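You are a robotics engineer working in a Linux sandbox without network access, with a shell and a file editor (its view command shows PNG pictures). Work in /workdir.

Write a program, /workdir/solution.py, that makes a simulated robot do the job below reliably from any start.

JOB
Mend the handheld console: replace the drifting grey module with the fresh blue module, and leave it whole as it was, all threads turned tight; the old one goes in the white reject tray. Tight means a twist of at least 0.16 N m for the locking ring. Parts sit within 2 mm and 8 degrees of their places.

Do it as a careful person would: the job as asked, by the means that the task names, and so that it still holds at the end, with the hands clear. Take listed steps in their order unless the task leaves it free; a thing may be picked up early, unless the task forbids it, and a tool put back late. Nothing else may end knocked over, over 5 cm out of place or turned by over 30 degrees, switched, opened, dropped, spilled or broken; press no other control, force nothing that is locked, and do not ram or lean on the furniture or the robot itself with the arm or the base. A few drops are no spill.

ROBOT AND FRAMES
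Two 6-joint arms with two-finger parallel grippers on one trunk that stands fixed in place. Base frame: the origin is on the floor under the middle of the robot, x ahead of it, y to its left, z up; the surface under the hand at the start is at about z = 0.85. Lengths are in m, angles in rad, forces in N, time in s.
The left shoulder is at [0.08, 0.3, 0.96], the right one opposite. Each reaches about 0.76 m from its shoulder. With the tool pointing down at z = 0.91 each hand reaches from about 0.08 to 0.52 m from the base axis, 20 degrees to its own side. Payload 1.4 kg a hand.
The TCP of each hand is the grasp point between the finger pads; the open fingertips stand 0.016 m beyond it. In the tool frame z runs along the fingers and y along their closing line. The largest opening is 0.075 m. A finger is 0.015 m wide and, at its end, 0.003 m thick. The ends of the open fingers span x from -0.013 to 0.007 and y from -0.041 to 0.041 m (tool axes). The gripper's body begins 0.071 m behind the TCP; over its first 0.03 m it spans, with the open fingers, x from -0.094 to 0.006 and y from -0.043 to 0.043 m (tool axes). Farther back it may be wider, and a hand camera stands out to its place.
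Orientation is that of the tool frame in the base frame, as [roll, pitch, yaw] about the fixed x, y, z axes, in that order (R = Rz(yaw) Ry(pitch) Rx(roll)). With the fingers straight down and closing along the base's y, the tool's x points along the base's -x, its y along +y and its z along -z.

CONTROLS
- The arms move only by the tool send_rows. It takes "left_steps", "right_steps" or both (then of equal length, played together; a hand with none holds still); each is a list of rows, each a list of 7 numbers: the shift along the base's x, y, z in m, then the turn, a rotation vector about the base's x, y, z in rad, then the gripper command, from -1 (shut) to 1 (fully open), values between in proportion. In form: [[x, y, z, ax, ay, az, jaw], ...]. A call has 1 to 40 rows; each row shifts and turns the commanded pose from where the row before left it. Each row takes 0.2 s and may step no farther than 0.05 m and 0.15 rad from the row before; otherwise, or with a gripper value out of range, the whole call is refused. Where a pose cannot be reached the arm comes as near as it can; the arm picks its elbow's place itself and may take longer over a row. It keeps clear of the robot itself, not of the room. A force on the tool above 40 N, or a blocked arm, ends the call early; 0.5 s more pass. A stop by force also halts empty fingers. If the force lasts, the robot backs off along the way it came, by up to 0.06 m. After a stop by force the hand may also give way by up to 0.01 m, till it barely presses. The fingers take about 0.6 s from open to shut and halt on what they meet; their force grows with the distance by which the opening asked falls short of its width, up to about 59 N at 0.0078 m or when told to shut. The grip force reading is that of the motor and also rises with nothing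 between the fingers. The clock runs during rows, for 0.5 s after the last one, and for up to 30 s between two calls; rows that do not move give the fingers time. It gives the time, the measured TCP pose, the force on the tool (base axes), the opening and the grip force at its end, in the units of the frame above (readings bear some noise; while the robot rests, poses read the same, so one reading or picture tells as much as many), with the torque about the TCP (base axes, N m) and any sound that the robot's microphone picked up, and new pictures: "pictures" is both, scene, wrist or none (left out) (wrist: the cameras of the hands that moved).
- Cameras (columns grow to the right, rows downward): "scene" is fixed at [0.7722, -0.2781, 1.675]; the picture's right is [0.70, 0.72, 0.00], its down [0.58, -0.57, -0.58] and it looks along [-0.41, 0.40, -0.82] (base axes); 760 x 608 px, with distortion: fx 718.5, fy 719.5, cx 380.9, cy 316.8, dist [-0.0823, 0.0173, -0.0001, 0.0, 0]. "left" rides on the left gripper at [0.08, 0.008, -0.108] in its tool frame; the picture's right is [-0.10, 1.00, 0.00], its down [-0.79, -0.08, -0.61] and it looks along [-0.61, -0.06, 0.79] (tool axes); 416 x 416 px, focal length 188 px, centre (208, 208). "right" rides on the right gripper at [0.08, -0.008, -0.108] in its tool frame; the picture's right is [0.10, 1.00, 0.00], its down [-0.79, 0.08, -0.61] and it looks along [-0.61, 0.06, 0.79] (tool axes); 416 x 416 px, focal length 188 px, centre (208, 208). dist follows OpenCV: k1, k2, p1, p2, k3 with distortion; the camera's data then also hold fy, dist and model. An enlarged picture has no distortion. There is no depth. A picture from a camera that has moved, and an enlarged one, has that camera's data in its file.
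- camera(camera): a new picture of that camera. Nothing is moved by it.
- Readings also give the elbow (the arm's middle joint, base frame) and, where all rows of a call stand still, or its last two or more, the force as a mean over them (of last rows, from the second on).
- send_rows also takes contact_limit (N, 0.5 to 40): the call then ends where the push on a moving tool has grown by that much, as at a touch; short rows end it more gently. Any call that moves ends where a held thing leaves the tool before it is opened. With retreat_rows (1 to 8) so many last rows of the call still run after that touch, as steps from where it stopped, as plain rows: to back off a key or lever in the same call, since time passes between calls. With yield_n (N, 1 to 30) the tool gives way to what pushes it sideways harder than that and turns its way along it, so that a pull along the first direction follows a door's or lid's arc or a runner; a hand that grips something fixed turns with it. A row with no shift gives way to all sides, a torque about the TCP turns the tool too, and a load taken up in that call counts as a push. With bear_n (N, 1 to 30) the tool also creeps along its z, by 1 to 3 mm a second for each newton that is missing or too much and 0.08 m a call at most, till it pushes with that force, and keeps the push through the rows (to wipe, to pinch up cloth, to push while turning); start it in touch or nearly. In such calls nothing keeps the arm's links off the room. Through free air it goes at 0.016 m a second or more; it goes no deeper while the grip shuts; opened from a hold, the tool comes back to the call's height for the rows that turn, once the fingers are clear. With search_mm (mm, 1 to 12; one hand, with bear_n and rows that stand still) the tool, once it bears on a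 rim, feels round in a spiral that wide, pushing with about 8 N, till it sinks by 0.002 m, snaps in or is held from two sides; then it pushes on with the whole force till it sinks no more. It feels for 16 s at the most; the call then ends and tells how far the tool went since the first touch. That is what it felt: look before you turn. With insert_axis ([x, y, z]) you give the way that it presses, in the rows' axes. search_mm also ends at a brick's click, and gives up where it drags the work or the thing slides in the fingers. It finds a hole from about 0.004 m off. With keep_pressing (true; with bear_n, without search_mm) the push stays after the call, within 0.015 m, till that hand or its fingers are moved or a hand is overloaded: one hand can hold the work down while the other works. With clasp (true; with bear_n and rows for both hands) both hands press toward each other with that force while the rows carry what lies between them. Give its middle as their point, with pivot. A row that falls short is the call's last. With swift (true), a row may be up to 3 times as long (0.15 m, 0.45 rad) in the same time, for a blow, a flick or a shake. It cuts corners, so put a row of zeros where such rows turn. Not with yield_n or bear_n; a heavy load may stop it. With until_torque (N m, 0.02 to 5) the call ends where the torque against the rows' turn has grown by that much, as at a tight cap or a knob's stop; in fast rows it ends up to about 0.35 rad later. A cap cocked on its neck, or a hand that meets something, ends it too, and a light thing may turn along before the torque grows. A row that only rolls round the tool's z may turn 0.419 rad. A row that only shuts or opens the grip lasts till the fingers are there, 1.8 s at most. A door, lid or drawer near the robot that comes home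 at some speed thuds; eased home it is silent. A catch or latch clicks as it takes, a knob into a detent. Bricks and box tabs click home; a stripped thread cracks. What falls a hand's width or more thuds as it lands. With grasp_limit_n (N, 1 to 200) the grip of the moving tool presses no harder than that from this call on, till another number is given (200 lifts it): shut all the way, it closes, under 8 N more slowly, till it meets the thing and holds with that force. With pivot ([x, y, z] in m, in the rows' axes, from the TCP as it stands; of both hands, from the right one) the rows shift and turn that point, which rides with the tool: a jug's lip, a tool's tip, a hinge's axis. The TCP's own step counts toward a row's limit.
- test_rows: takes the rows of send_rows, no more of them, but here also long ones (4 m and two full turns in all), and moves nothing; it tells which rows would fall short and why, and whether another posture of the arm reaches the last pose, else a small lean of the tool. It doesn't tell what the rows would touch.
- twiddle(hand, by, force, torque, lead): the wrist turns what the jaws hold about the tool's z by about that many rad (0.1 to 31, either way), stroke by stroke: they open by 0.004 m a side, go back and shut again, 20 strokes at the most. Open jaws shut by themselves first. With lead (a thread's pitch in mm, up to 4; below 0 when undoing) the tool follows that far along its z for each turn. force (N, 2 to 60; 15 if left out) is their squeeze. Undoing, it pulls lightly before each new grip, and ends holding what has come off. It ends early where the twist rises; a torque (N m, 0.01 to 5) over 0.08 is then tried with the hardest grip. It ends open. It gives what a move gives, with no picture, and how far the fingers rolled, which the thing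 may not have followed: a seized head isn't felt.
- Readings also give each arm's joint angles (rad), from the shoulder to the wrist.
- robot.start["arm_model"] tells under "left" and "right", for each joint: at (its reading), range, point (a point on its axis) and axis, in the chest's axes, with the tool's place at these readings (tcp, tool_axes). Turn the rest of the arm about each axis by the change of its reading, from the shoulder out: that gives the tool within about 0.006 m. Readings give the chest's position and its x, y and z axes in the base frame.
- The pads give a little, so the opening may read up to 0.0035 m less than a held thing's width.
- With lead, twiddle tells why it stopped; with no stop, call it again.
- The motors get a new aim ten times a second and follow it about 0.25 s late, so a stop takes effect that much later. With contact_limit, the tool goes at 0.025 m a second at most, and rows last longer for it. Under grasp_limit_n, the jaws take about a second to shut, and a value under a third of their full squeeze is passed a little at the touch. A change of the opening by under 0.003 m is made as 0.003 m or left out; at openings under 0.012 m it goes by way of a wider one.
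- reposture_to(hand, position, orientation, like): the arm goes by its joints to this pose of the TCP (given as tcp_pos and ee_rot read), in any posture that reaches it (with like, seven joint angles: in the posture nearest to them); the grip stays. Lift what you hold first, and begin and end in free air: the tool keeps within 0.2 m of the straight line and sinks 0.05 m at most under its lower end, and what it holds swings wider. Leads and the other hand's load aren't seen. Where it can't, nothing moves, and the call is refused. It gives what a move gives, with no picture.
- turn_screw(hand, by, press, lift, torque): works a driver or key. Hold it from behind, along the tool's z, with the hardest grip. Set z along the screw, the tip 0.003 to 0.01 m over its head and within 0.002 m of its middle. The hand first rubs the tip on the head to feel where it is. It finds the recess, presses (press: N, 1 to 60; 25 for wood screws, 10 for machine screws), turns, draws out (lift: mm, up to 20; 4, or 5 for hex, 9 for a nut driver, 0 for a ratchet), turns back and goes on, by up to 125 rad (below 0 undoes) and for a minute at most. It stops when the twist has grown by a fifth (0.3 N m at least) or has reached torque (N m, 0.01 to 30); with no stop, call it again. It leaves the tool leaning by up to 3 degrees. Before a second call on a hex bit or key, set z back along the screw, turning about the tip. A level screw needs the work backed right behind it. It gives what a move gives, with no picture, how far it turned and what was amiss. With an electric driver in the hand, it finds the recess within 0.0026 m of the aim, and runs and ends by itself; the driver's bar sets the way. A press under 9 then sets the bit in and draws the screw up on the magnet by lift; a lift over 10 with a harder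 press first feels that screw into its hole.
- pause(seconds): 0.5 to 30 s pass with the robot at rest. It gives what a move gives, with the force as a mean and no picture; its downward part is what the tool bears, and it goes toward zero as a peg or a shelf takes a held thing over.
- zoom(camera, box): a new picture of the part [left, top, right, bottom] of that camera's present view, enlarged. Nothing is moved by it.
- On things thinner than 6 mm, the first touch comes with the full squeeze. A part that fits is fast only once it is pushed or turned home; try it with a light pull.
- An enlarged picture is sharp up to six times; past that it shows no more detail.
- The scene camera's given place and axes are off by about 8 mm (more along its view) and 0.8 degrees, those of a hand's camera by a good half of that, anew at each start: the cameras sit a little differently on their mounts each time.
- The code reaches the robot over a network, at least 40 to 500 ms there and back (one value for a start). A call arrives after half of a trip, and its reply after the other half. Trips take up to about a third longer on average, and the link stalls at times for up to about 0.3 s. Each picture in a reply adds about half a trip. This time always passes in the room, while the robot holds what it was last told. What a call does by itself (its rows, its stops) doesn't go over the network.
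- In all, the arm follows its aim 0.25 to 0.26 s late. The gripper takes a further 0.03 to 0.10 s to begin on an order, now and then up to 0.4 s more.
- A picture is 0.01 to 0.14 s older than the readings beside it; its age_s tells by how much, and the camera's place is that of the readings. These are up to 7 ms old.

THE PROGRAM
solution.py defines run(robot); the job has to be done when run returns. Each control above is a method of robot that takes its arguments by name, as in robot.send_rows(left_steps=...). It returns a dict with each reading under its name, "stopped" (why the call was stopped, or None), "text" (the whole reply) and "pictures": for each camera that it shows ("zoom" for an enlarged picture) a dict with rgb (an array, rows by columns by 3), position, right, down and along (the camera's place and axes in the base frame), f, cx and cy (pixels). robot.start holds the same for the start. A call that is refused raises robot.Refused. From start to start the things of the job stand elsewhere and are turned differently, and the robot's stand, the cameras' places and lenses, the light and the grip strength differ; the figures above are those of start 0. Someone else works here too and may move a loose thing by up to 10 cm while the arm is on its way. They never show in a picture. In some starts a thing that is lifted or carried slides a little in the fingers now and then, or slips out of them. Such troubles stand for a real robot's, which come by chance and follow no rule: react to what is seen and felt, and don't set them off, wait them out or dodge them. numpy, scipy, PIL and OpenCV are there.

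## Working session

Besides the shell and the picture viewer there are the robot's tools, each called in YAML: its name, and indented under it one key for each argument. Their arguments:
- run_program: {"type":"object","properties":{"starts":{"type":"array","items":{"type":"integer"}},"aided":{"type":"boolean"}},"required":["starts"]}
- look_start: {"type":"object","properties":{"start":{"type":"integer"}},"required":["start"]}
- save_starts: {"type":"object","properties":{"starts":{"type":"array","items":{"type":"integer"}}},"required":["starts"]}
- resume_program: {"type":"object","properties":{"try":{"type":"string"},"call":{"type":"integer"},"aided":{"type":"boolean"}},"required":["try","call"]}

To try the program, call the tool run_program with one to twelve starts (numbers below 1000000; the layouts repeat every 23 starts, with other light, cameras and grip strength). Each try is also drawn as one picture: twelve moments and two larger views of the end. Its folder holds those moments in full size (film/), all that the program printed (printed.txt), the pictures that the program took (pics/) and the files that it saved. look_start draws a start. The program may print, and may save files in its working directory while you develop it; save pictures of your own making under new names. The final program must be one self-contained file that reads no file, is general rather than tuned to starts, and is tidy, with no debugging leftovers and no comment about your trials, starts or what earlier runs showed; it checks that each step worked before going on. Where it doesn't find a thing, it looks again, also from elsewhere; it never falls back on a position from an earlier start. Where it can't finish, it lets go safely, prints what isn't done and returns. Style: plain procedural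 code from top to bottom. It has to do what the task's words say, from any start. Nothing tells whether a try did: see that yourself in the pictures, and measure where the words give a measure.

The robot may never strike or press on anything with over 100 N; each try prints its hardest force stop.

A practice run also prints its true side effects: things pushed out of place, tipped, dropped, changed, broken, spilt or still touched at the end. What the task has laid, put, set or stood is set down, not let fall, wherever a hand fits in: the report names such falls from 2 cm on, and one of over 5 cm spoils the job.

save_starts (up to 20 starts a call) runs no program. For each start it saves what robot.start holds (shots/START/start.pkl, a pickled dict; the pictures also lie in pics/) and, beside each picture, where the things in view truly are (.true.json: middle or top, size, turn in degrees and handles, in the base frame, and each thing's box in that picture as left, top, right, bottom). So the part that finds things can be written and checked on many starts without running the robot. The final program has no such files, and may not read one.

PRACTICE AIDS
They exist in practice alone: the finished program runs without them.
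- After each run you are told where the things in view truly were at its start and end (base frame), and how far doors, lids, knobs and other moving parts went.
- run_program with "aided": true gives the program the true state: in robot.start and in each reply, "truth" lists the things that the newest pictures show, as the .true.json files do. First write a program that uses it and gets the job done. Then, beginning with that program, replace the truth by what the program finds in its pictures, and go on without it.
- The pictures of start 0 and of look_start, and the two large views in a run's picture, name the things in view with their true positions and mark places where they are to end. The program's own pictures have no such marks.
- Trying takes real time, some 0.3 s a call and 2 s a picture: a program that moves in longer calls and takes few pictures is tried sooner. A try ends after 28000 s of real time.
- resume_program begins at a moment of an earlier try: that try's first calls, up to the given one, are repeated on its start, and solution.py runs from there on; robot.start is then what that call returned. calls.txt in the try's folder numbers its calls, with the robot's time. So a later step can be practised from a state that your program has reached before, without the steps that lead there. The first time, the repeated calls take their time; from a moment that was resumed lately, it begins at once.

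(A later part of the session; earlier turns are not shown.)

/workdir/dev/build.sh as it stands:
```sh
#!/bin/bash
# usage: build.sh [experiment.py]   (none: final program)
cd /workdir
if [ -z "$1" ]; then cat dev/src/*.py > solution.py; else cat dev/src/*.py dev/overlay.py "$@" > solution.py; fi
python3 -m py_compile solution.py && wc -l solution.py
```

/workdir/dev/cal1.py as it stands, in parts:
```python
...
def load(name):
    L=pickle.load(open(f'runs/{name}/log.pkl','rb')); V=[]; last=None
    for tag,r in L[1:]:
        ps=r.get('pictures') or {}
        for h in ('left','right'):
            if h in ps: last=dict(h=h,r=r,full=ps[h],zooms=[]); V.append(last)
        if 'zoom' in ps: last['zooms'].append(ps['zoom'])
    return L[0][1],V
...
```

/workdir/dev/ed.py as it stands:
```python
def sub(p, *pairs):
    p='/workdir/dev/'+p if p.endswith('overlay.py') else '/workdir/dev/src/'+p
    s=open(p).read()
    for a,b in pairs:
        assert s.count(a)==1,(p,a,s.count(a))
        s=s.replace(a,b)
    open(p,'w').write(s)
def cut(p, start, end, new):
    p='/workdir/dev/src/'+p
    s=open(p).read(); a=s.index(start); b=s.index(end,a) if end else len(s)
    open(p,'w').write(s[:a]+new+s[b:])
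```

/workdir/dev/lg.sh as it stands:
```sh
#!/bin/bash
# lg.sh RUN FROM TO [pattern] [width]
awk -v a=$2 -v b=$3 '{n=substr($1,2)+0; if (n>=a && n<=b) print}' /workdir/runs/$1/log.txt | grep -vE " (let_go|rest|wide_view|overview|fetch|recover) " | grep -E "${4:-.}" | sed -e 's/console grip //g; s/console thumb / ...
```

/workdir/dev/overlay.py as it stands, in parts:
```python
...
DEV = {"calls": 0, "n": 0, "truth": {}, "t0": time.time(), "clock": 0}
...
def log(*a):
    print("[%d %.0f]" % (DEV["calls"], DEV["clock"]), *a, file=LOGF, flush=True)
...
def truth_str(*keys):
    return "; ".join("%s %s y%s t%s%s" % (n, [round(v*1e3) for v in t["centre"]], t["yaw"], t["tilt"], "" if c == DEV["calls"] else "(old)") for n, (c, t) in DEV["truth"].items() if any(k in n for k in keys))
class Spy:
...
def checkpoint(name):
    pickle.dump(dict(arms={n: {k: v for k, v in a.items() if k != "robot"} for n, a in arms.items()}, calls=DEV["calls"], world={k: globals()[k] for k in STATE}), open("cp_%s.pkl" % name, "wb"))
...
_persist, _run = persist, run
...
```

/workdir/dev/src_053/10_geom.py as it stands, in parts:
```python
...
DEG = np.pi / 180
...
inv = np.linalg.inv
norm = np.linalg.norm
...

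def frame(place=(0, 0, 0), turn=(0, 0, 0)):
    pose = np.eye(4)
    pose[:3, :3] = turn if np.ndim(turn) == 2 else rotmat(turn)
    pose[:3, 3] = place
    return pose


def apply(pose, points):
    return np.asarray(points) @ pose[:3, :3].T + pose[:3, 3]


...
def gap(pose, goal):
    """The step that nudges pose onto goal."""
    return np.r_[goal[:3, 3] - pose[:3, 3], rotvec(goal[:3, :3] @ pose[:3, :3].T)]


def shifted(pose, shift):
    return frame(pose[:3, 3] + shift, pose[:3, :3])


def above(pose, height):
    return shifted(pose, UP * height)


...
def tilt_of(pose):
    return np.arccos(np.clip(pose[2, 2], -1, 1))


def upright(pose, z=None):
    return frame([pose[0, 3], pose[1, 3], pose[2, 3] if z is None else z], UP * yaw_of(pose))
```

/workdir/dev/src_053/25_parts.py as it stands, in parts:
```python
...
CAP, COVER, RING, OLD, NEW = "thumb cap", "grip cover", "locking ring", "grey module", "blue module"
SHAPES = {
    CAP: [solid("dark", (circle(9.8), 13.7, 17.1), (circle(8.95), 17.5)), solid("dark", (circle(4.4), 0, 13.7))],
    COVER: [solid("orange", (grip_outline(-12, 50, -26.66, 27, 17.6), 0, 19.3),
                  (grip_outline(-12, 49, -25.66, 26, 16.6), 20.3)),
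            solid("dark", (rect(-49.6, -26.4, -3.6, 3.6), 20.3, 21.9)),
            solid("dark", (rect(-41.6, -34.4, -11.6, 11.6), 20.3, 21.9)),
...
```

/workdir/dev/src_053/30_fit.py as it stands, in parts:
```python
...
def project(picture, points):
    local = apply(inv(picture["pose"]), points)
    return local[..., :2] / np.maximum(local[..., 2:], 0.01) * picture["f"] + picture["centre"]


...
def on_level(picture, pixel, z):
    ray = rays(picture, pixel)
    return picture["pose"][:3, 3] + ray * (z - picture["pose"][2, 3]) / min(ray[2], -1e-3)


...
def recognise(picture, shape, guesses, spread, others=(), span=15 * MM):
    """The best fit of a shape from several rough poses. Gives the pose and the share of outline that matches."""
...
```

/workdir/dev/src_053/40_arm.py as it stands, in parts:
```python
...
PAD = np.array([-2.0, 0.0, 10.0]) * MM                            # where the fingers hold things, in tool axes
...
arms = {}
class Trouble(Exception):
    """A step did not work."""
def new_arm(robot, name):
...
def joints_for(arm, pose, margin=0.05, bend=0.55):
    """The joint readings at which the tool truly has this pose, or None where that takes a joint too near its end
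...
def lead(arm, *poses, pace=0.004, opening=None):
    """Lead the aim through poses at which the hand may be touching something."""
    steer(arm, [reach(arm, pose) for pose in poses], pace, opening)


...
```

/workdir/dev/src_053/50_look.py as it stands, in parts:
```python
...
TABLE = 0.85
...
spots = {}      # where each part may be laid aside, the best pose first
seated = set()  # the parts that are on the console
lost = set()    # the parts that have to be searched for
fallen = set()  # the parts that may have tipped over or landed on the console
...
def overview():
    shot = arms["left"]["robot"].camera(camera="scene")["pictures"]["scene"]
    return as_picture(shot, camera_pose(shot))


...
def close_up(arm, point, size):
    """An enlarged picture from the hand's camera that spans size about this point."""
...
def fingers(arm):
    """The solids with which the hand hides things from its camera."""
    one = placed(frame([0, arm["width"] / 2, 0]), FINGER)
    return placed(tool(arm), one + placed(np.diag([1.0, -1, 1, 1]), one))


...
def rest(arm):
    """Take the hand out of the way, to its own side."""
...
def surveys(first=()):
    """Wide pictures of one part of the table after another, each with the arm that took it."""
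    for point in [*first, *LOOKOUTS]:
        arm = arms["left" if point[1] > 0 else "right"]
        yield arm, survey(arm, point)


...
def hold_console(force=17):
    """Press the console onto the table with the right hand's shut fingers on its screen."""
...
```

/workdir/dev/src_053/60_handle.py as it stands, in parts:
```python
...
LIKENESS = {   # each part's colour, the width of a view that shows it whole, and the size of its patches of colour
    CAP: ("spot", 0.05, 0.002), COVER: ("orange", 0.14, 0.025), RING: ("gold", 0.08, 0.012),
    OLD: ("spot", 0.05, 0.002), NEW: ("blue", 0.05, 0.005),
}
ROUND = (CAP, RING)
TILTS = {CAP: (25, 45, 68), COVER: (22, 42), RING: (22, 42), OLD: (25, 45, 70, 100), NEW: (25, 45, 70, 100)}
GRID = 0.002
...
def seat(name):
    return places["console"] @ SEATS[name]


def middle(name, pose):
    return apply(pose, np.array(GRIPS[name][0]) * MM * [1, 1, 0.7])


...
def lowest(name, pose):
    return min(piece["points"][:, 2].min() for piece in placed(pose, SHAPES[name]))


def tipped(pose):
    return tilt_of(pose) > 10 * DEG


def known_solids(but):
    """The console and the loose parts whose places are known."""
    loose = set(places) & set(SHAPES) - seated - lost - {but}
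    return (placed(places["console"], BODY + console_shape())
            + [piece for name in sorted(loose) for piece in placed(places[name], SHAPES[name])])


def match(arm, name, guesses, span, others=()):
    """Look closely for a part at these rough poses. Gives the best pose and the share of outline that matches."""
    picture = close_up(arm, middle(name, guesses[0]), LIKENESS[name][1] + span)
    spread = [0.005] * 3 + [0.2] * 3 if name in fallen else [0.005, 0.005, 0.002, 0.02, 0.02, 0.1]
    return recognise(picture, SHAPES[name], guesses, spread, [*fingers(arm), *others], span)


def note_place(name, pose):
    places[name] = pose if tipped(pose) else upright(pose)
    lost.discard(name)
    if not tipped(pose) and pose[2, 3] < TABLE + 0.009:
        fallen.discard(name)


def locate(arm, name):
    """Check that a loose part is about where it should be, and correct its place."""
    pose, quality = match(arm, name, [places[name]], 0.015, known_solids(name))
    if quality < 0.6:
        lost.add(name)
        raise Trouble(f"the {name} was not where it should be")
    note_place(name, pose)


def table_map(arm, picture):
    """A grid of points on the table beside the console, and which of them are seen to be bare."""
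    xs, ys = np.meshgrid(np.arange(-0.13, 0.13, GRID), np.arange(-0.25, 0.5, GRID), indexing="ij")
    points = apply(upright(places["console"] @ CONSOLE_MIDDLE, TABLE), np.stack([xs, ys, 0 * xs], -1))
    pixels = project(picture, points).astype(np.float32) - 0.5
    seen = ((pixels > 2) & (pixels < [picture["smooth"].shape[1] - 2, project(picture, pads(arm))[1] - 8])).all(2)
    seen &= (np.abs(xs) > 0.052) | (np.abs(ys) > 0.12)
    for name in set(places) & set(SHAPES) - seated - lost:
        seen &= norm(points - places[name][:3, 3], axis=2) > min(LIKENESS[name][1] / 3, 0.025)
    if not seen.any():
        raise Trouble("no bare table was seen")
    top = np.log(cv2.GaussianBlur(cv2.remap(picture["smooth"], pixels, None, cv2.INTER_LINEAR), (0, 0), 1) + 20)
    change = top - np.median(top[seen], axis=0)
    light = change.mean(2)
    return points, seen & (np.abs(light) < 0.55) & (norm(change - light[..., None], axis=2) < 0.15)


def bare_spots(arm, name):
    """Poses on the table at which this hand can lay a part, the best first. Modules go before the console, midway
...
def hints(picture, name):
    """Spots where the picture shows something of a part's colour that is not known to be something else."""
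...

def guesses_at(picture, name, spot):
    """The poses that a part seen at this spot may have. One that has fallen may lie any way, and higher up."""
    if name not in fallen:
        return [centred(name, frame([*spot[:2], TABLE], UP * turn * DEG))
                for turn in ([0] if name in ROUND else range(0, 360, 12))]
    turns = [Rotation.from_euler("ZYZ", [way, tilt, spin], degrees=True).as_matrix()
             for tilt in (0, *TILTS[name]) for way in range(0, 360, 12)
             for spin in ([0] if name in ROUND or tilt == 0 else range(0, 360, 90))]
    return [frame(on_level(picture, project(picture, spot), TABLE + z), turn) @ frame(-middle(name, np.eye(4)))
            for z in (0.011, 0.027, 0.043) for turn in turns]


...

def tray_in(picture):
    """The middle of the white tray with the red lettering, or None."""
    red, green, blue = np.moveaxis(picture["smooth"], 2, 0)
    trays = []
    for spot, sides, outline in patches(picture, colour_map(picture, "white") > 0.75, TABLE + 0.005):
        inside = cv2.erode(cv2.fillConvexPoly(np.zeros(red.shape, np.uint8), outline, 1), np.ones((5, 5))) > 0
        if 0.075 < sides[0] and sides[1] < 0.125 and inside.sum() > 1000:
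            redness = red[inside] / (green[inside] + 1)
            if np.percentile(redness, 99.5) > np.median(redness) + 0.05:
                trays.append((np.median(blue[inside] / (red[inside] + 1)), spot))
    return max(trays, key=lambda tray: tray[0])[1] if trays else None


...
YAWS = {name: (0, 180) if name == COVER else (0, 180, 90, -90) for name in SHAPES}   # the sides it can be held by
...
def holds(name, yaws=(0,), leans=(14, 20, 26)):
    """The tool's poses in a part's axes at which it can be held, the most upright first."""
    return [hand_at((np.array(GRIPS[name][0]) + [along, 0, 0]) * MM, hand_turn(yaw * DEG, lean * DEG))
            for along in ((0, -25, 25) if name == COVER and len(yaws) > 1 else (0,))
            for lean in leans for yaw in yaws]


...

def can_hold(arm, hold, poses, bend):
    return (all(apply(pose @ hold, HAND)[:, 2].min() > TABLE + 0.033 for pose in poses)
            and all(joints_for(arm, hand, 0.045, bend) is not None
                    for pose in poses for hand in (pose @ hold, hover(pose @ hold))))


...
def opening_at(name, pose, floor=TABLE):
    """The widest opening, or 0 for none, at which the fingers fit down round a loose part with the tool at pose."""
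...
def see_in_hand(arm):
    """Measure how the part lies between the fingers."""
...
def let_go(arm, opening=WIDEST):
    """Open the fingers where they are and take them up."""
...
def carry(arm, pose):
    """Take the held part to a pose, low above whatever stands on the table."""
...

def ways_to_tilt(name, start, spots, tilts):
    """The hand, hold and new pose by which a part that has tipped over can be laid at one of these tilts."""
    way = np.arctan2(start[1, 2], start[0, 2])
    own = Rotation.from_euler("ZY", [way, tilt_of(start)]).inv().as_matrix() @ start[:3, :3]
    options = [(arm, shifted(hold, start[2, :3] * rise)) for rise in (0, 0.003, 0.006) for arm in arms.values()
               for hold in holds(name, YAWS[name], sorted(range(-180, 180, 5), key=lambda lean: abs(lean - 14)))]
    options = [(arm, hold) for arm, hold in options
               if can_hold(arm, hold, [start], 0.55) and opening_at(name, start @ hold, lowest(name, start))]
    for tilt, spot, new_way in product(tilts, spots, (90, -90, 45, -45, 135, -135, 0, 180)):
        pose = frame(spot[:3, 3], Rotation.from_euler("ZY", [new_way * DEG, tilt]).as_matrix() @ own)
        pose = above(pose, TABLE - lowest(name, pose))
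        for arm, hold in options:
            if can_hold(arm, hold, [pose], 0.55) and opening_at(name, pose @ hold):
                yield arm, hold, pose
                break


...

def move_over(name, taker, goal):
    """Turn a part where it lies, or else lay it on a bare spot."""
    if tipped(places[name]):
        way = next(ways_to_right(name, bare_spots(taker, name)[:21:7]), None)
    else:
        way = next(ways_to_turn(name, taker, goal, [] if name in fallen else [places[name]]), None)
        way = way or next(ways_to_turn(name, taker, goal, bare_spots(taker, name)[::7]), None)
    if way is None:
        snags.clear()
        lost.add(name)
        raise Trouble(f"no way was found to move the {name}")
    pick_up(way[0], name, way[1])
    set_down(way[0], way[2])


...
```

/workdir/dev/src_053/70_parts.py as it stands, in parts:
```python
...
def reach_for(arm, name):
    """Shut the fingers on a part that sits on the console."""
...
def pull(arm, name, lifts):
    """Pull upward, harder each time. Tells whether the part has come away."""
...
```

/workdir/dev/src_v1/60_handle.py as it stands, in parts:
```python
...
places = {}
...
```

View /tmp/p.png

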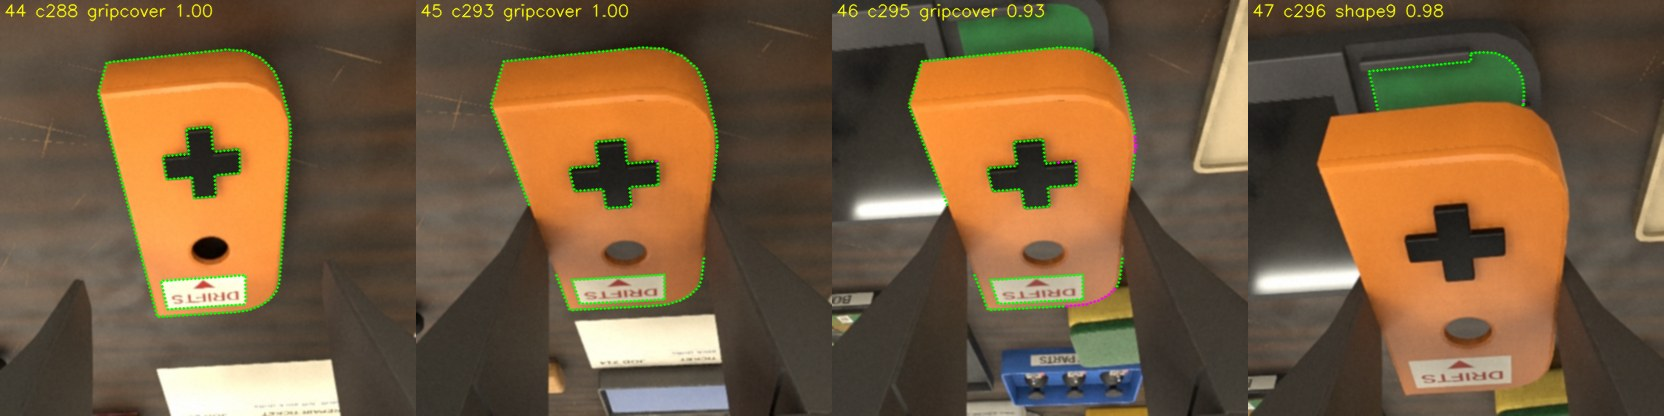

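```bash
cd /workdir; ls runs/054_start42/film; ls runs/054_start42/wide | head -40 | tr '\n' ' '; cat runs/054_start42/printed.txt | head -5 | cut -c1-300; python3 - <<'E'
import cv2,numpy as np
a=cv2.imread('/workdir/runs/054_start42/wide/314.jpg'); b=cv2.imread('/workdir/runs/054_start42/wide/364.jpg')
f=lambda x: cv2.resize(x,None,fx=2,fy=2,interpolation=cv2.INTER_CUBIC)
cv2.imwrite('/tmp/p.png',np.hstack([f(a),f(b)]))
E
```

```text
00_0s.png
01_55s.png
02_95s.png
03_161s.png
04_255s.png
05_350s.png
06_543s.png
07_719s.png
08_890s.png
09_1097s.png
10_1292s.png
11_1561s.png
003.jpg 003.pkl 005.jpg 005.pkl 032.jpg 032.pkl 050.jpg 050.pkl 064.jpg 064.pkl 112.jpg 112.pkl 135.jpg 135.pkl 150.jpg 150.pkl 152.jpg 152.pkl 154.jpg 154.pkl 314.jpg 314.pkl 324.jpg 324.pkl 332.jpg 332.pkl 340.jpg 340.pkl 348.jpg 348.pkl 356.jpg 356.pkl 364.jpg 364.pkl 371.jpg 371.pkl 379.jpg 379.pkl 387.jpg 387.pkl Stopped because no way was found to move the thumb cap. Not done: put on the thumb cap
clock 1561 calls 884 cpu 356 ['the thumb cap was not where it should be@309', 'the thumb cap was not found@393', 'no way was found to move the thumb cap@474', 'no way was found to move the thumb cap@558', 'no way was found to move the thumb cap@639', 'no way was found to move the thumb cap@721', 'no
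```

View /tmp/p.png

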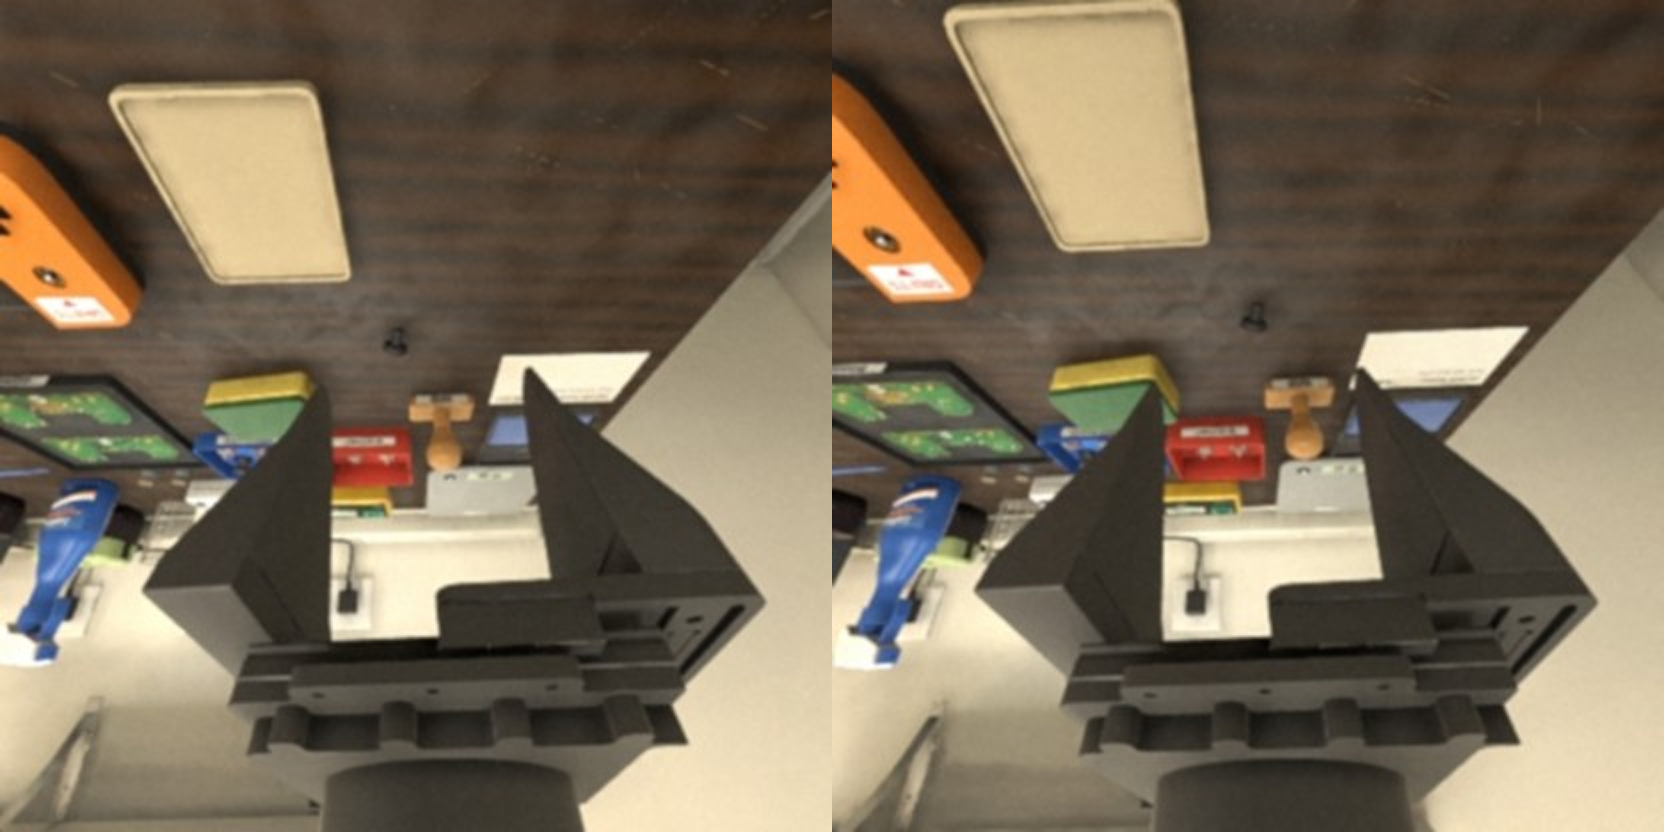

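```bash
cd /workdir; cat > /tmp/e.py <<'E'
import sys; sys.path.insert(0,'/workdir/dev')
from ed import *
cut('60_handle.py','def match','def table_map','''def match(arm, name, guesses, span, others=()):
    """Look closely for a part at these rough poses. Gives the best pose and the share of outline that matches."""
    picture = close_up(arm, middle(name, guesses[0]), LIKENESS[name][1] + span)
    firm = all(resting(name, guess) for guess in guesses)
    spread = [0.005, 0.005, 0.002, 0.02, 0.02, 0.1] if firm else [0.005] * 3 + [0.2] * 3
    return recognise(picture, SHAPES[name], guesses, spread, [*fingers(arm), *others], span)


def note_place(name, pose):
    places[name] = pose if tipped(pose) else upright(pose)
    lost.discard(name)
    if not tipped(pose) and resting(name, pose):
        fallen.discard(name)


def locate(arm, name):
    """Check that a loose part is about where it should be, and correct its place."""
    pose, quality = match(arm, name, [places[name]], 0.015, known_solids(name))
    if quality < 0.6:
        lost.add(name)
        raise Trouble(f"the {name} was not where it should be")
    note_place(name, pose)


''')
sub('60_handle.py',('''def known_solids(but):''','''def resting(name, pose):
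    """Whether a part stands on the table or in a tray, or is the cap lying there on its side."""
    lies = name == CAP and abs(tilt_of(pose) - CAP_ON_SIDE * DEG) < 4 * DEG
    return (lies or not tipped(pose)) and lowest(name, pose) < TABLE + 0.009


def known_solids(but):'''),
('''TILTS = {CAP: (25, 45, 68)''','''CAP_ON_SIDE = 66
TILTS = {CAP: (25, 45, CAP_ON_SIDE)'''))
cut('60_handle.py','def guesses_at','def tray_in','''def resting_poses(name, spot):
    """The poses in which a part may rest on the table at this spot."""
    ways = range(0, 360, 12)
    angles = [(way, 0) for way in ([0] if name in ROUND else ways)] + [(way, CAP_ON_SIDE) for way in ways if name == CAP]
    poses = [frame(spot, euler(way, tilt)) @ frame(-middle(name, np.eye(4))) for way, tilt in angles]
    return [above(pose, TABLE - lowest(name, pose)) for pose in poses]


def leaning_poses(name, spot, picture):
    """The poses of a part seen at this spot that may lean on something or lie on it."""
    turns = [euler(way, tilt, spin) for tilt in (0, *TILTS[name]) for way in range(0, 360, 12)
             for spin in ([0] if name in ROUND or tilt == 0 else range(0, 360, 90))]
    return [frame(on_level(picture, project(picture, spot), TABLE + z), turn) @ frame(-middle(name, np.eye(4)))
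            for z in (0.011, 0.027, 0.043) for turn in turns]


def sightings(name):
    """Close looks at what might be a part, first where it was last seen and then all over the table. Unlikely
    places and poses count for less."""
    last = middle(name, places.get(name, places["console"]))
    first = [last] if name in places else sorted(hints(overview(), name), key=lambda spot: norm(spot - last))[:2]
    for arm, picture in surveys(first):
        found = sorted(hints(picture, name), key=lambda spot: norm(spot - last))[:6]
        near = [spot for spot in found if name not in places or norm((spot - last)[:2]) < 0.15]
        for number, spot in enumerate(found):
            pose, quality = match(arm, name, resting_poses(name, spot), 0.025)
            yield pose, quality - 0.2 * (number >= len(near))
        for spot in [*near[:4], last] if name in fallen else []:
            pose, quality = match(arm, name, leaning_poses(name, spot, picture), 0.025)
            yield pose, quality - 0.1


def search(name):
    """Find a loose part: take the first clear sighting, or else the best of them all."""
    best, bar = None, 0.6
    for pose, quality in sightings(name):
        if quality > bar:
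            best, bar = pose, quality
        if quality > 0.8:
            break
    if best is None:
        fallen.add(name)
        raise Trouble(f"the {name} was not found")
    note_place(name, best)
    step = gap(seat(name), places[name])
    if norm(step[:2]) < 0.003 and not tipped(best) and (name in ROUND or abs(step[5]) < 0.1):
        seated.add(name)


''')
cut('60_handle.py','def ways_to_tilt','def move_over','''def ways_to_tilt(name, start, spots, tilts, rise):
    """The hand, hold and new pose by which a part that has tipped over can be laid at one of these tilts. The
    fingers take it higher than usual by rise."""
    own = euler(np.arctan2(start[1, 2], start[0, 2]) / DEG, tilt_of(start) / DEG).T @ start[:3, :3]
    leans = sorted(range(-180, 180, 5), key=lambda lean: abs(lean - 14))
    options = [(arm, shifted(hold, start[2, :3] * rise)) for arm in arms.values()
               for hold in holds(name, YAWS[name], leans)]
    options = [(arm, hold) for arm, hold in options
               if can_hold(arm, hold, [start], 0.55, 0.1) and opening_at(name, start @ hold, lowest(name, start))]
    for tilt, spot, way in product(tilts, spots, (90, -90, 45, -45, 135, -135, 0, 180)):
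        pose = frame(spot[:3, 3], euler(way, tilt) @ own)
        pose = above(pose, TABLE - lowest(name, pose))
        for arm, hold in options:
            if can_hold(arm, hold, [pose], 0.55, 0.1) and opening_at(name, pose @ hold):
                yield arm, hold, pose
                break


def ways_to_right(name, spots):
    """The ways to stand a part up, and then those to lay it so that it can be stood up from there."""
    start, steady = places[name], [0] if name == CAP else [0, 12, 24, 36]
    for rise in (0, 0.003, 0.006):
        yield from ways_to_tilt(name, start, spots, steady, rise)
        for way in ways_to_tilt(name, start, spots, [tilt_of(start) / DEG] if tilt_of(start) > 1 else [], rise):
            if any(ways_to_tilt(name, way[2], spots, steady, rise)):
                yield way


''')
sub('60_handle.py',('''def can_hold(arm, hold, poses, bend):''','''def can_hold(arm, hold, poses, bend, margin=0.045):'''),
('joints_for(arm, hand, 0.045, bend)','joints_for(arm, hand, margin, bend)'))
sub('10_geom.py',('''def frame(place''','''def euler(way, tilt, spin=0):
    """The turn that spins a thing about its own z and then tilts that axis toward a way, all in degrees."""
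    return Rotation.from_euler("ZYZ", [way, tilt, spin], degrees=True).as_matrix()


def frame(place'''))
E
python3 /tmp/e.py;  cat > /tmp/t.py <<'E'
exec(open('/workdir/dev/w.py').read())
import time
d=pickle.load(open('/workdir/runs/051_start1/cp_1.pkl','rb'))
arms.update(d['arms']); places.update(d['world']['places']); seated.update((COVER,RING,OLD))
sp=[frame([0.489,0.322,TABLE]),frame([0.44,0.342,TABLE]),frame([0.47,0.36,TABLE])]
ang=lambda T: round(np.arccos(min(1,-T[2,2]))/DEG)
for xy in ((0.45,0.22),(0.58,0.35),(0.39,0.4)):
  for w in range(0,360,45):
    name=CAP
    p=frame([*xy,TABLE],euler(w,66)); p=above(p,TABLE-lowest(name,p))
    places[name]=p; t=time.time()
    way=next(ways_to_right(name,sp),None)
    print(xy,w,None if way is None else (way[0]['name'],'tilt',round(tilt_of(way[2])/DEG),'way',round(np.arctan2(way[2][1,2],way[2][0,2])/DEG), 'leans',ang(p@way[1]),ang(way[2]@way[1]),'padz',round(1e3*(apply(p@way[1],PAD)[2]-TABLE),1)),round(time.time()-t,1))
E
python3 /tmp/t.py
```

```text
(0.45, 0.22) 0 ('left', 'tilt', 66, 'way', 90, 'leans', 1, 1, 'padz', np.float64(10.3)) 0.9
(0.45, 0.22) 45 ('left', 'tilt', 66, 'way', 90, 'leans', 11, 11, 'padz', np.float64(10.3)) 0.9
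(0.45, 0.22) 90 ('left', 'tilt', 0, 'way', 56, 'leans', 26, 40, 'padz', np.float64(10.3)) 0.3
(0.45, 0.22) 135 ('left', 'tilt', 0, 'way', -103, 'leans', 46, 20, 'padz', np.float64(10.3)) 0.3
(0.45, 0.22) 180 ('left', 'tilt', 0, 'way', 90, 'leans', 46, 20, 'padz', np.float64(10.3)) 0.3
(0.45, 0.22) 225 ('left', 'tilt', 0, 'way', -22, 'leans', 26, 40, 'padz', np.float64(10.3)) 0.3
(0.45, 0.22) 270 ('left', 'tilt', 0, 'way', 56, 'leans', 26, 40, 'padz', np.float64(10.3)) 0.3
(0.45, 0.22) 315 ('left', 'tilt', 66, 'way', 90, 'leans', 1, 1, 'padz', np.float64(10.3)) 0.9
(0.58, 0.35) 0 ('left', 'tilt', 66, 'way', 90, 'leans', 24, 24, 'padz', np.float64(10.3)) 1.1
(0.58, 0.35) 45 ('left', 'tilt', 66, 'way', 90, 'leans', 24, 24, 'padz', np.float64(10.3)) 1.1
(0.58, 0.35) 90 None 2.6
(0.58, 0.35) 135 ('left', 'tilt', 0, 'way', -103, 'leans', 46, 20, 'padz', np.float64(10.3)) 0.4
(0.58, 0.35) 180 ('left', 'tilt', 0, 'way', 90, 'leans', 46, 20, 'padz', np.float64(10.3)) 0.3
(0.58, 0.35) 225 ('left', 'tilt', 0, 'way', -22, 'leans', 46, 20, 'padz', np.float64(10.3)) 0.3
(0.58, 0.35) 270 None 2.7
(0.58, 0.35) 315 ('left', 'tilt', 66, 'way', 90, 'leans', 24, 24, 'padz', np.float64(10.3)) 1.0
(0.39, 0.4) 0 ('left', 'tilt', 66, 'way', 90, 'leans', 11, 11, 'padz', np.float64(10.3)) 0.8
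(0.39, 0.4) 45 ('left', 'tilt', 66, 'way', 90, 'leans', 11, 11, 'padz', np.float64(10.3)) 0.9
(0.39, 0.4) 90 ('left', 'tilt', 0, 'way', 56, 'leans', 26, 40, 'padz', np.float64(10.3)) 0.3
(0.39, 0.4) 135 ('left', 'tilt', 0, 'way', -103, 'leans', 26, 40, 'padz', np.float64(10.3)) 0.3
(0.39, 0.4) 180 ('left', 'tilt', 0, 'way', 90, 'leans', 46, 20, 'padz', np.float64(10.3)) 0.3
(0.39, 0.4) 225 ('left', 'tilt', 0, 'way', -22, 'leans', 46, 20, 'padz', np.float64(10.3)) 0.3
(0.39, 0.4) 270 ('left', 'tilt', 0, 'way', 56, 'leans', 26, 40, 'padz', np.float64(10.3)) 0.3
(0.39, 0.4) 315 ('left', 'tilt', 0, 'way', 122, 'leans', 21, 45, 'padz', np.float64(10.3)) 0.3
```

```bash
cd /workdir; cat > dev/r1.py <<'E'
RESUME = ("054_start42", "10")
DEV["keep"] = True
E
dev/build.sh dev/r1.py
```

```text
1730 solution.py
```

resume_program:
  try: "054_start42"
  call: 307
  aided: true

```text
start 42: the program ran to its end; ended at 830 s after 75 calls; force stops 0; side effects: none; picture: runs/055_start42/film.png
truly, at the start (base frame, m): fresh blue module middle [0.406, 0.371, 0.861], turned 5.0 degrees; console grip cover middle [0.47, 0.161, 0.874], turned -90.0 degrees; console thumb cap middle [0.482, 0.161, 0.887], turned -90.0 degrees; white reject tray top [0.46, -0.135, 0.854], turned -90.0 degrees; spares tray middle [0.46, 0.275, 0.853], turned -90.0 degrees; white reject tray middle [0.46, -0.135, 0.853], turned -90.0 degrees; handheld console middle [0.47, 0.07, 0.873], turned -90.0 degrees; sponge middle [0.65, 0.22, 0.866]; rubber stamp middle [0.665, 0.385, 0.889], turned -90.0 degrees; board brush middle [0.645, -0.15, 0.867], turned -10.0 degrees; repair ticket middle [0.637, 0.5, 0.85], turned -90.0 degrees; new joystick module middle [0.746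, 0.21, 0.863], turned -90.0 degrees; new joystick module middle [0.746, 0.172, 0.863], turned -90.0 degrees; scrap tray middle [0.77, 0.3, 0.867], turned -90.0 degrees; new joystick module middle [0.746, 0.134, 0.863], turned -90.0 degrees; ink pad middle [0.75, 0.495, 0.858], turned -90.0 degrees
truly, at the end (base frame, m): fresh blue module middle [0.481, 0.16, 0.875], turned -90.0 degrees; locking ring middle [0.481, 0.161, 0.872], turned -121.0 degrees; console grip cover middle [0.469, 0.161, 0.874], turned -90.0 degrees; console thumb cap middle [0.481, 0.161, 0.887], turned 33.0 degrees; drifting grey module middle [0.462, -0.136, 0.865], turned -91.0 degrees; white reject tray top [0.46, -0.135, 0.854], turned -90.0 degrees; spares tray middle [0.46, 0.275, 0.853], turned -90.0 degrees; white reject tray middle [0.46, -0.135, 0.853], turned -90.0 degrees; handheld console middle [0.469, 0.07, 0.873], turned -90.0 degrees; sponge middle [0.65, 0.22, 0.866]; rubber stamp middle [0.665, 0.385, 0.889], turned -90.0 degrees; repair ticket middle [0.637, 0.5, 0.85], turned -90.0 degrees; board brush middle [0.645, -0.15, 0.867], turned -10.0 degrees; new joystick module middle [0.746, 0.21, 0.863], turned -90.0 degrees; new joystick module middle [0.746, 0.172, 0.863], turned -90.0 degrees; scrap tray middle [0.77, 0.3, 0.867], turned -90.0 degrees
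clock 830 calls 382 cpu 9 ['the thumb cap was not where it should be@309', 'the fingers met something beside the thumb cap@341']
```

```bash
cd /workdir; dev/lg.sh 055_start42 307 400 "rec#|fit#|TROUBLE|note_place|see_in|take_hold| move " 210 | sed 's/; used.*//' | cut -c1-190 | head -60
```

```text
[309 657] rec#1 thumbcap q=0.13 (479.0 391.5 851.6 | 0.0 -0.0 0.1) d(-13.6 12.2 -0.0 | 0.0 -0.0 -0.2)
[309 657] !! TROUBLE in locate : the thumb cap was not where it should be | blue module [481, 160, 875] y-90.0 t0; cover [469, 161, 874] y-90.0 t0; cap [567, 346, 858] y-94.0 t64; console [4
[315 667] rec#2 thumbcap q=0.34 (422.8 312.8 854.0 | 0.1 65.9 94.4) d(2.8 -25.2 4.0 | -53.6 49.8 82.7)
[316 667] rec#3 thumbcap q=0.86 (562.6 361.3 855.1 | 0.1 66.3 -13.6) d(-13.4 -0.7 5.1 | 7.9 66.0 -12.1)
[316 667] note_place thumb cap (562.6 361.3 855.1 | 0.1 66.3 -13.6) | cap [567, 346, 858] y-94.0 t64
[320 678] rec#4 thumbcap q=0.72 (561.6 360.8 855.1 | 0.2 66.5 -14.6) d(-1.0 -0.5 -0.0 | 0.1 0.1 -1.1)
[320 678] note_place thumb cap (561.6 360.8 855.1 | 0.2 66.5 -14.6) | cap [567, 346, 858] y-94.0 t64
[322 683] move l pads [575.9 357.1 865.1] w 37.8 F 1.1 err (0.5 -0.1 3.8 | -0.1 -0.5 0.0)
[323 684] move l pads [576.1 357.6 862.7] w 37.8 F -1.2 err (0.8 0.3 1.4 | 0.2 -0.2 0.0)
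[324 688] take_hold l pads [576.5 357.8 862.4] w 10.7 F 1.1
[325 689] move l pads [576. 357.9 876.4] w 10.7 F 0.6 err (-0.5 0.1 -1.0 | 0.0 0.0 -0.0)
[326 689] fit#5 shape2 q=0.89 (563.7 360.2 869.1 | 1.0 67.3 -14.1) d(1.4 -1.4 -1.0 | 0.4 1.1 -0.2)
[326 689] see_in_hand True l pads [576. 357.9 876.4] w 10.7 F 0.6 part (563.7 360.2 869.1 | 1.0 67.3 -14.1) hold (-1.9 1.0 14.4 | -3.5 -86.1 3.5) | cap [568, 347, 872] y-90.0 t66
[328 695] fit#6 shape2 q=0.95 (494.5 377.5 864.4 | -0.6 68.5 -90.6) d(-0.0 -0.2 0.1 | 2.3 0.1 -0.2)
[328 695] see_in_hand True l pads [495.6 365.2 871.9] w 10.7 F -0.2 part (494.5 377.5 864.4 | -0.6 68.5 -90.6) hold (-2.5 1.0 14.1 | -12.0 -88.4 12.2) | cap [492, 357, 868] y-164.0 t64
[332 702] rec#7 thumbcap q=0.83 (493.5 379.0 855.9 | -0.5 66.8 -90.3) d(-0.7 1.0 1.1 | 0.4 -0.0 0.3)
[332 702] note_place thumb cap (493.5 379.0 855.9 | -0.5 66.8 -90.3) | cap [492, 357, 858] y-165.0 t66
[336 714] rec#8 thumbcap q=0.96 (494.4 374.2 855.9 | -0.4 66.8 -89.7) d(0.9 -4.9 -0.0 | -0.0 -0.1 0.4)
[336 714] note_place thumb cap (494.4 374.2 855.9 | -0.4 66.8 -89.7) | cap [492, 357, 858] y-165.0 t66
[338 720] move l pads [494. 360.6 869.2] w 37.8 F -2.2 err (-0.6 0.7 7.2 | 0.0 0.0 -0.2)
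[339 722] move l pads [494.1 359.5 868.2] w 37.8 F 1.5 err (-0.5 -0.4 6.2 | -0.1 -0.1 -0.0)
[340 723] move l pads [495.1 359.4 867.2] w 37.8 F 3.9 err (0.5 -0.5 5.2 | -0.2 -0.2 -0.2)
[341 725] move l pads [494.8 358.8 866.5] w 37.8 F 4.6 err (0.2 -1.1 4.6 | -0.4 -0.3 -0.2)
[341 725] !! TROUBLE in take_hold : the fingers met something beside the thumb cap | blue module [481, 160, 875] y-90.0 t0(old); cover [469, 161, 874] y-90.0 t0(old); cap [492, 357, 858] y-1
[348 744] rec#9 thumbcap q=0.60 (493.7 377.6 857.9 | -0.3 66.3 -89.7) d(-0.7 3.4 2.0 | -0.5 -0.0 -0.0)
[348 744] note_place thumb cap (493.7 377.6 857.9 | -0.3 66.3 -89.7) | cap [492, 357, 858] y-165.0 t66
[350 750] move l pads [492.3 362.7 864.9] w 26.9 F -1.3 err (-1.5 -0.7 0.9 | -0.1 0.2 -0.1)
[351 753] take_hold l pads [493.4 363.8 865.5] w 10.9 F -0.5
[352 755] move l pads [495.9 363.3 879.8] w 10.9 F 0.8 err (2.4 -0.5 -0.7 | 0.0 -0.2 -0.1)
[353 755] fit#10 shape2 q=0.89 (494.8 378.3 872.0 | -3.2 66.0 -92.8) d(-1.0 0.8 -1.5 | -0.2 1.4 -0.3)
[353 755] see_in_hand True l pads [495.9 363.3 879.8] w 10.9 F 0.8 part (494.8 378.3 872.0 | -3.2 66.0 -92.8) hold (-1.0 0.9 16.9 | 0.4 -39.8 1.2) | cap [493, 358, 872] y-166.0 t66
[355 764] fit#11 shape2 q=0.83 (495.5 429.9 859.7 | 1.3 0.2 89.4) d(-0.4 0.6 -1.6 | -0.2 1.1 -0.6)
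[355 764] see_in_hand True l pads [495. 428.3 878.2] w 10.5 F 0.1 part (495.5 429.9 859.7 | 1.3 0.2 89.4) hold (-1.7 0.8 18.5 | -1.0 -40.0 2.8) | cap [493, 420, 866] y32.0 t1
[359 770] rec#12 thumbcap q=0.75 (493.0 431.1 852.4 | 0.0 -0.7 90.1) d(-0.1 1.9 2.4 | 0.7 0.0 0.3)
[359 770] note_place thumb cap (493.0 431.1 852.4 | 0.0 -0.7 90.1) | cap [490, 421, 859] y32.0 t0
[361 777] rec#13 thumbcap q=1.00 (491.5 432.7 853.1 | 0.8 -0.9 0.5) d(-1.5 1.6 0.7 | 0.8 -0.9 0.2)
[361 777] note_place thumb cap (491.5 432.7 853.1 | 0.8 -0.9 0.5) | cap [490, 421, 859] y32.0 t0
[363 783] move l pads [493.6 432.6 869.4] w 37.8 F 0.3 err (2.0 -0.1 0.8 | 0.0 -0.2 0.1)
[364 786] take_hold l pads [493.6 432.6 869.5] w 10.7 F -0.8
[365 788] move l pads [492.1 432.3 881.8] w 10.7 F -0.8 err (-1.5 -0.3 -2.6 | -0.0 0.1 0.0)
[366 788] fit#14 shape2 q=0.99 (490.4 431.6 864.2 | 0.8 -1.7 0.1) d(-1.7 -0.7 -2.1 | 0.9 -1.6 -0.4)
[366 788] see_in_hand True l pads [492.1 432.3 881.8] w 10.7 F -0.8 part (490.4 431.6 864.2 | 0.8 -1.7 0.1) hold (2.2 1.0 17.5 | -0.9 -12.4 0.6) | cap [489, 419, 871] y33.0 t0
[368 794] fit#15 shape2 q=1.00 (487.9 170.8 895.8 | -0.5 0.3 0.2) d(-0.0 -0.2 -0.0 | -0.7 0.1 -0.1)
[368 794] see_in_hand True l pads [490.1 171.9 913.4] w 18.7 F 1.6 part (487.9 170.8 895.8 | -0.5 0.3 0.2) hold (2.2 1.0 17.6 | -0.1 -12.5 0.5) | cap [482, 162, 904] y33.0 t2
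[369 794] fit#16 shape6 q=1.00 (487.9 169.7 863.5 | 0.0 0.0 0.1) d(-0.0 0.2 -1.4 | 0.0 0.0 -0.2)
[370 796] move l pads [488.3 170.1 906. ] w 18.7 F 0.2 err (-0.6 -0.9 -0.4 | 0.1 0.3 -0.1)
[381 824] move r pads [477.9 55.2 894.6] w 0.0 F 1.7 err (0.9 1.6 0.1 | 0.3 -0.0 0.0)
```

```bash
cd /workdir; cat > dev/z2.py <<'E'
import random
def topple():
    left = arms["left"]
    if CAP not in spots: spots[CAP] = bare_spots(left, CAP)
    hold_console(23); reach_for(left, CAP); pull(left, CAP, (0.03, 0.042, 0.054))
    home = spots[CAP][0]
    for _ in range(500):
        a, r = RNG.uniform(0, 360), RNG.uniform(0.03, 0.09)
        xy = home[:2, 3] + r * np.array([np.cos(a * DEG), np.sin(a * DEG)])
        rel = apply(inv(places["console"]), [*xy, 0])
        way = a + RNG.choice([0, 180]) + RNG.uniform(-30, 30)
        pose = frame([*xy, TABLE + 0.003], euler(way, 28, -way))
        if rel[1] > 0.175 and can_hold(left, inv(left["load"]), [pose], 0.6): break
    carry(left, above(pose, 0.012)); see_in_hand(left); lead(left, pose @ inv(left["load"]))
    let_go(left); rest(left); overview()
    places[CAP] = home
    log("TOPPLED", truth_str("console thumb cap")); DEV["troubles"].append("T " + truth_str("console thumb cap")[18:])
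def run(robot):
    global RNG
    RNG = random.Random(int(robot.start["pictures"]["scene"]["rgb"].sum()))
    spy = Spy(robot)
    arms.update(left=new_arm(spy, "left"), right=new_arm(spy, "right"))
    seated.update((CAP, COVER, RING, OLD)); lost.add(NEW)
    try:
        _persist(find_console)
        for k in range(4):
            _persist(topple); checkpoint("t%d" % k)
            _persist(put_on, CAP); DEV["troubles"].append("OK@%d" % DEV["calls"])
    except Exception:
        import traceback; tb = traceback.format_exc(); log(tb); print(tb[-200:])
    print("clock %.0f calls %d cpu %.0f" % (DEV["clock"], DEV["calls"], time.process_time()), DEV["troubles"])
DEV["keep"] = True
E
dev/build.sh dev/z2.py
```

```text
1760 solution.py
```

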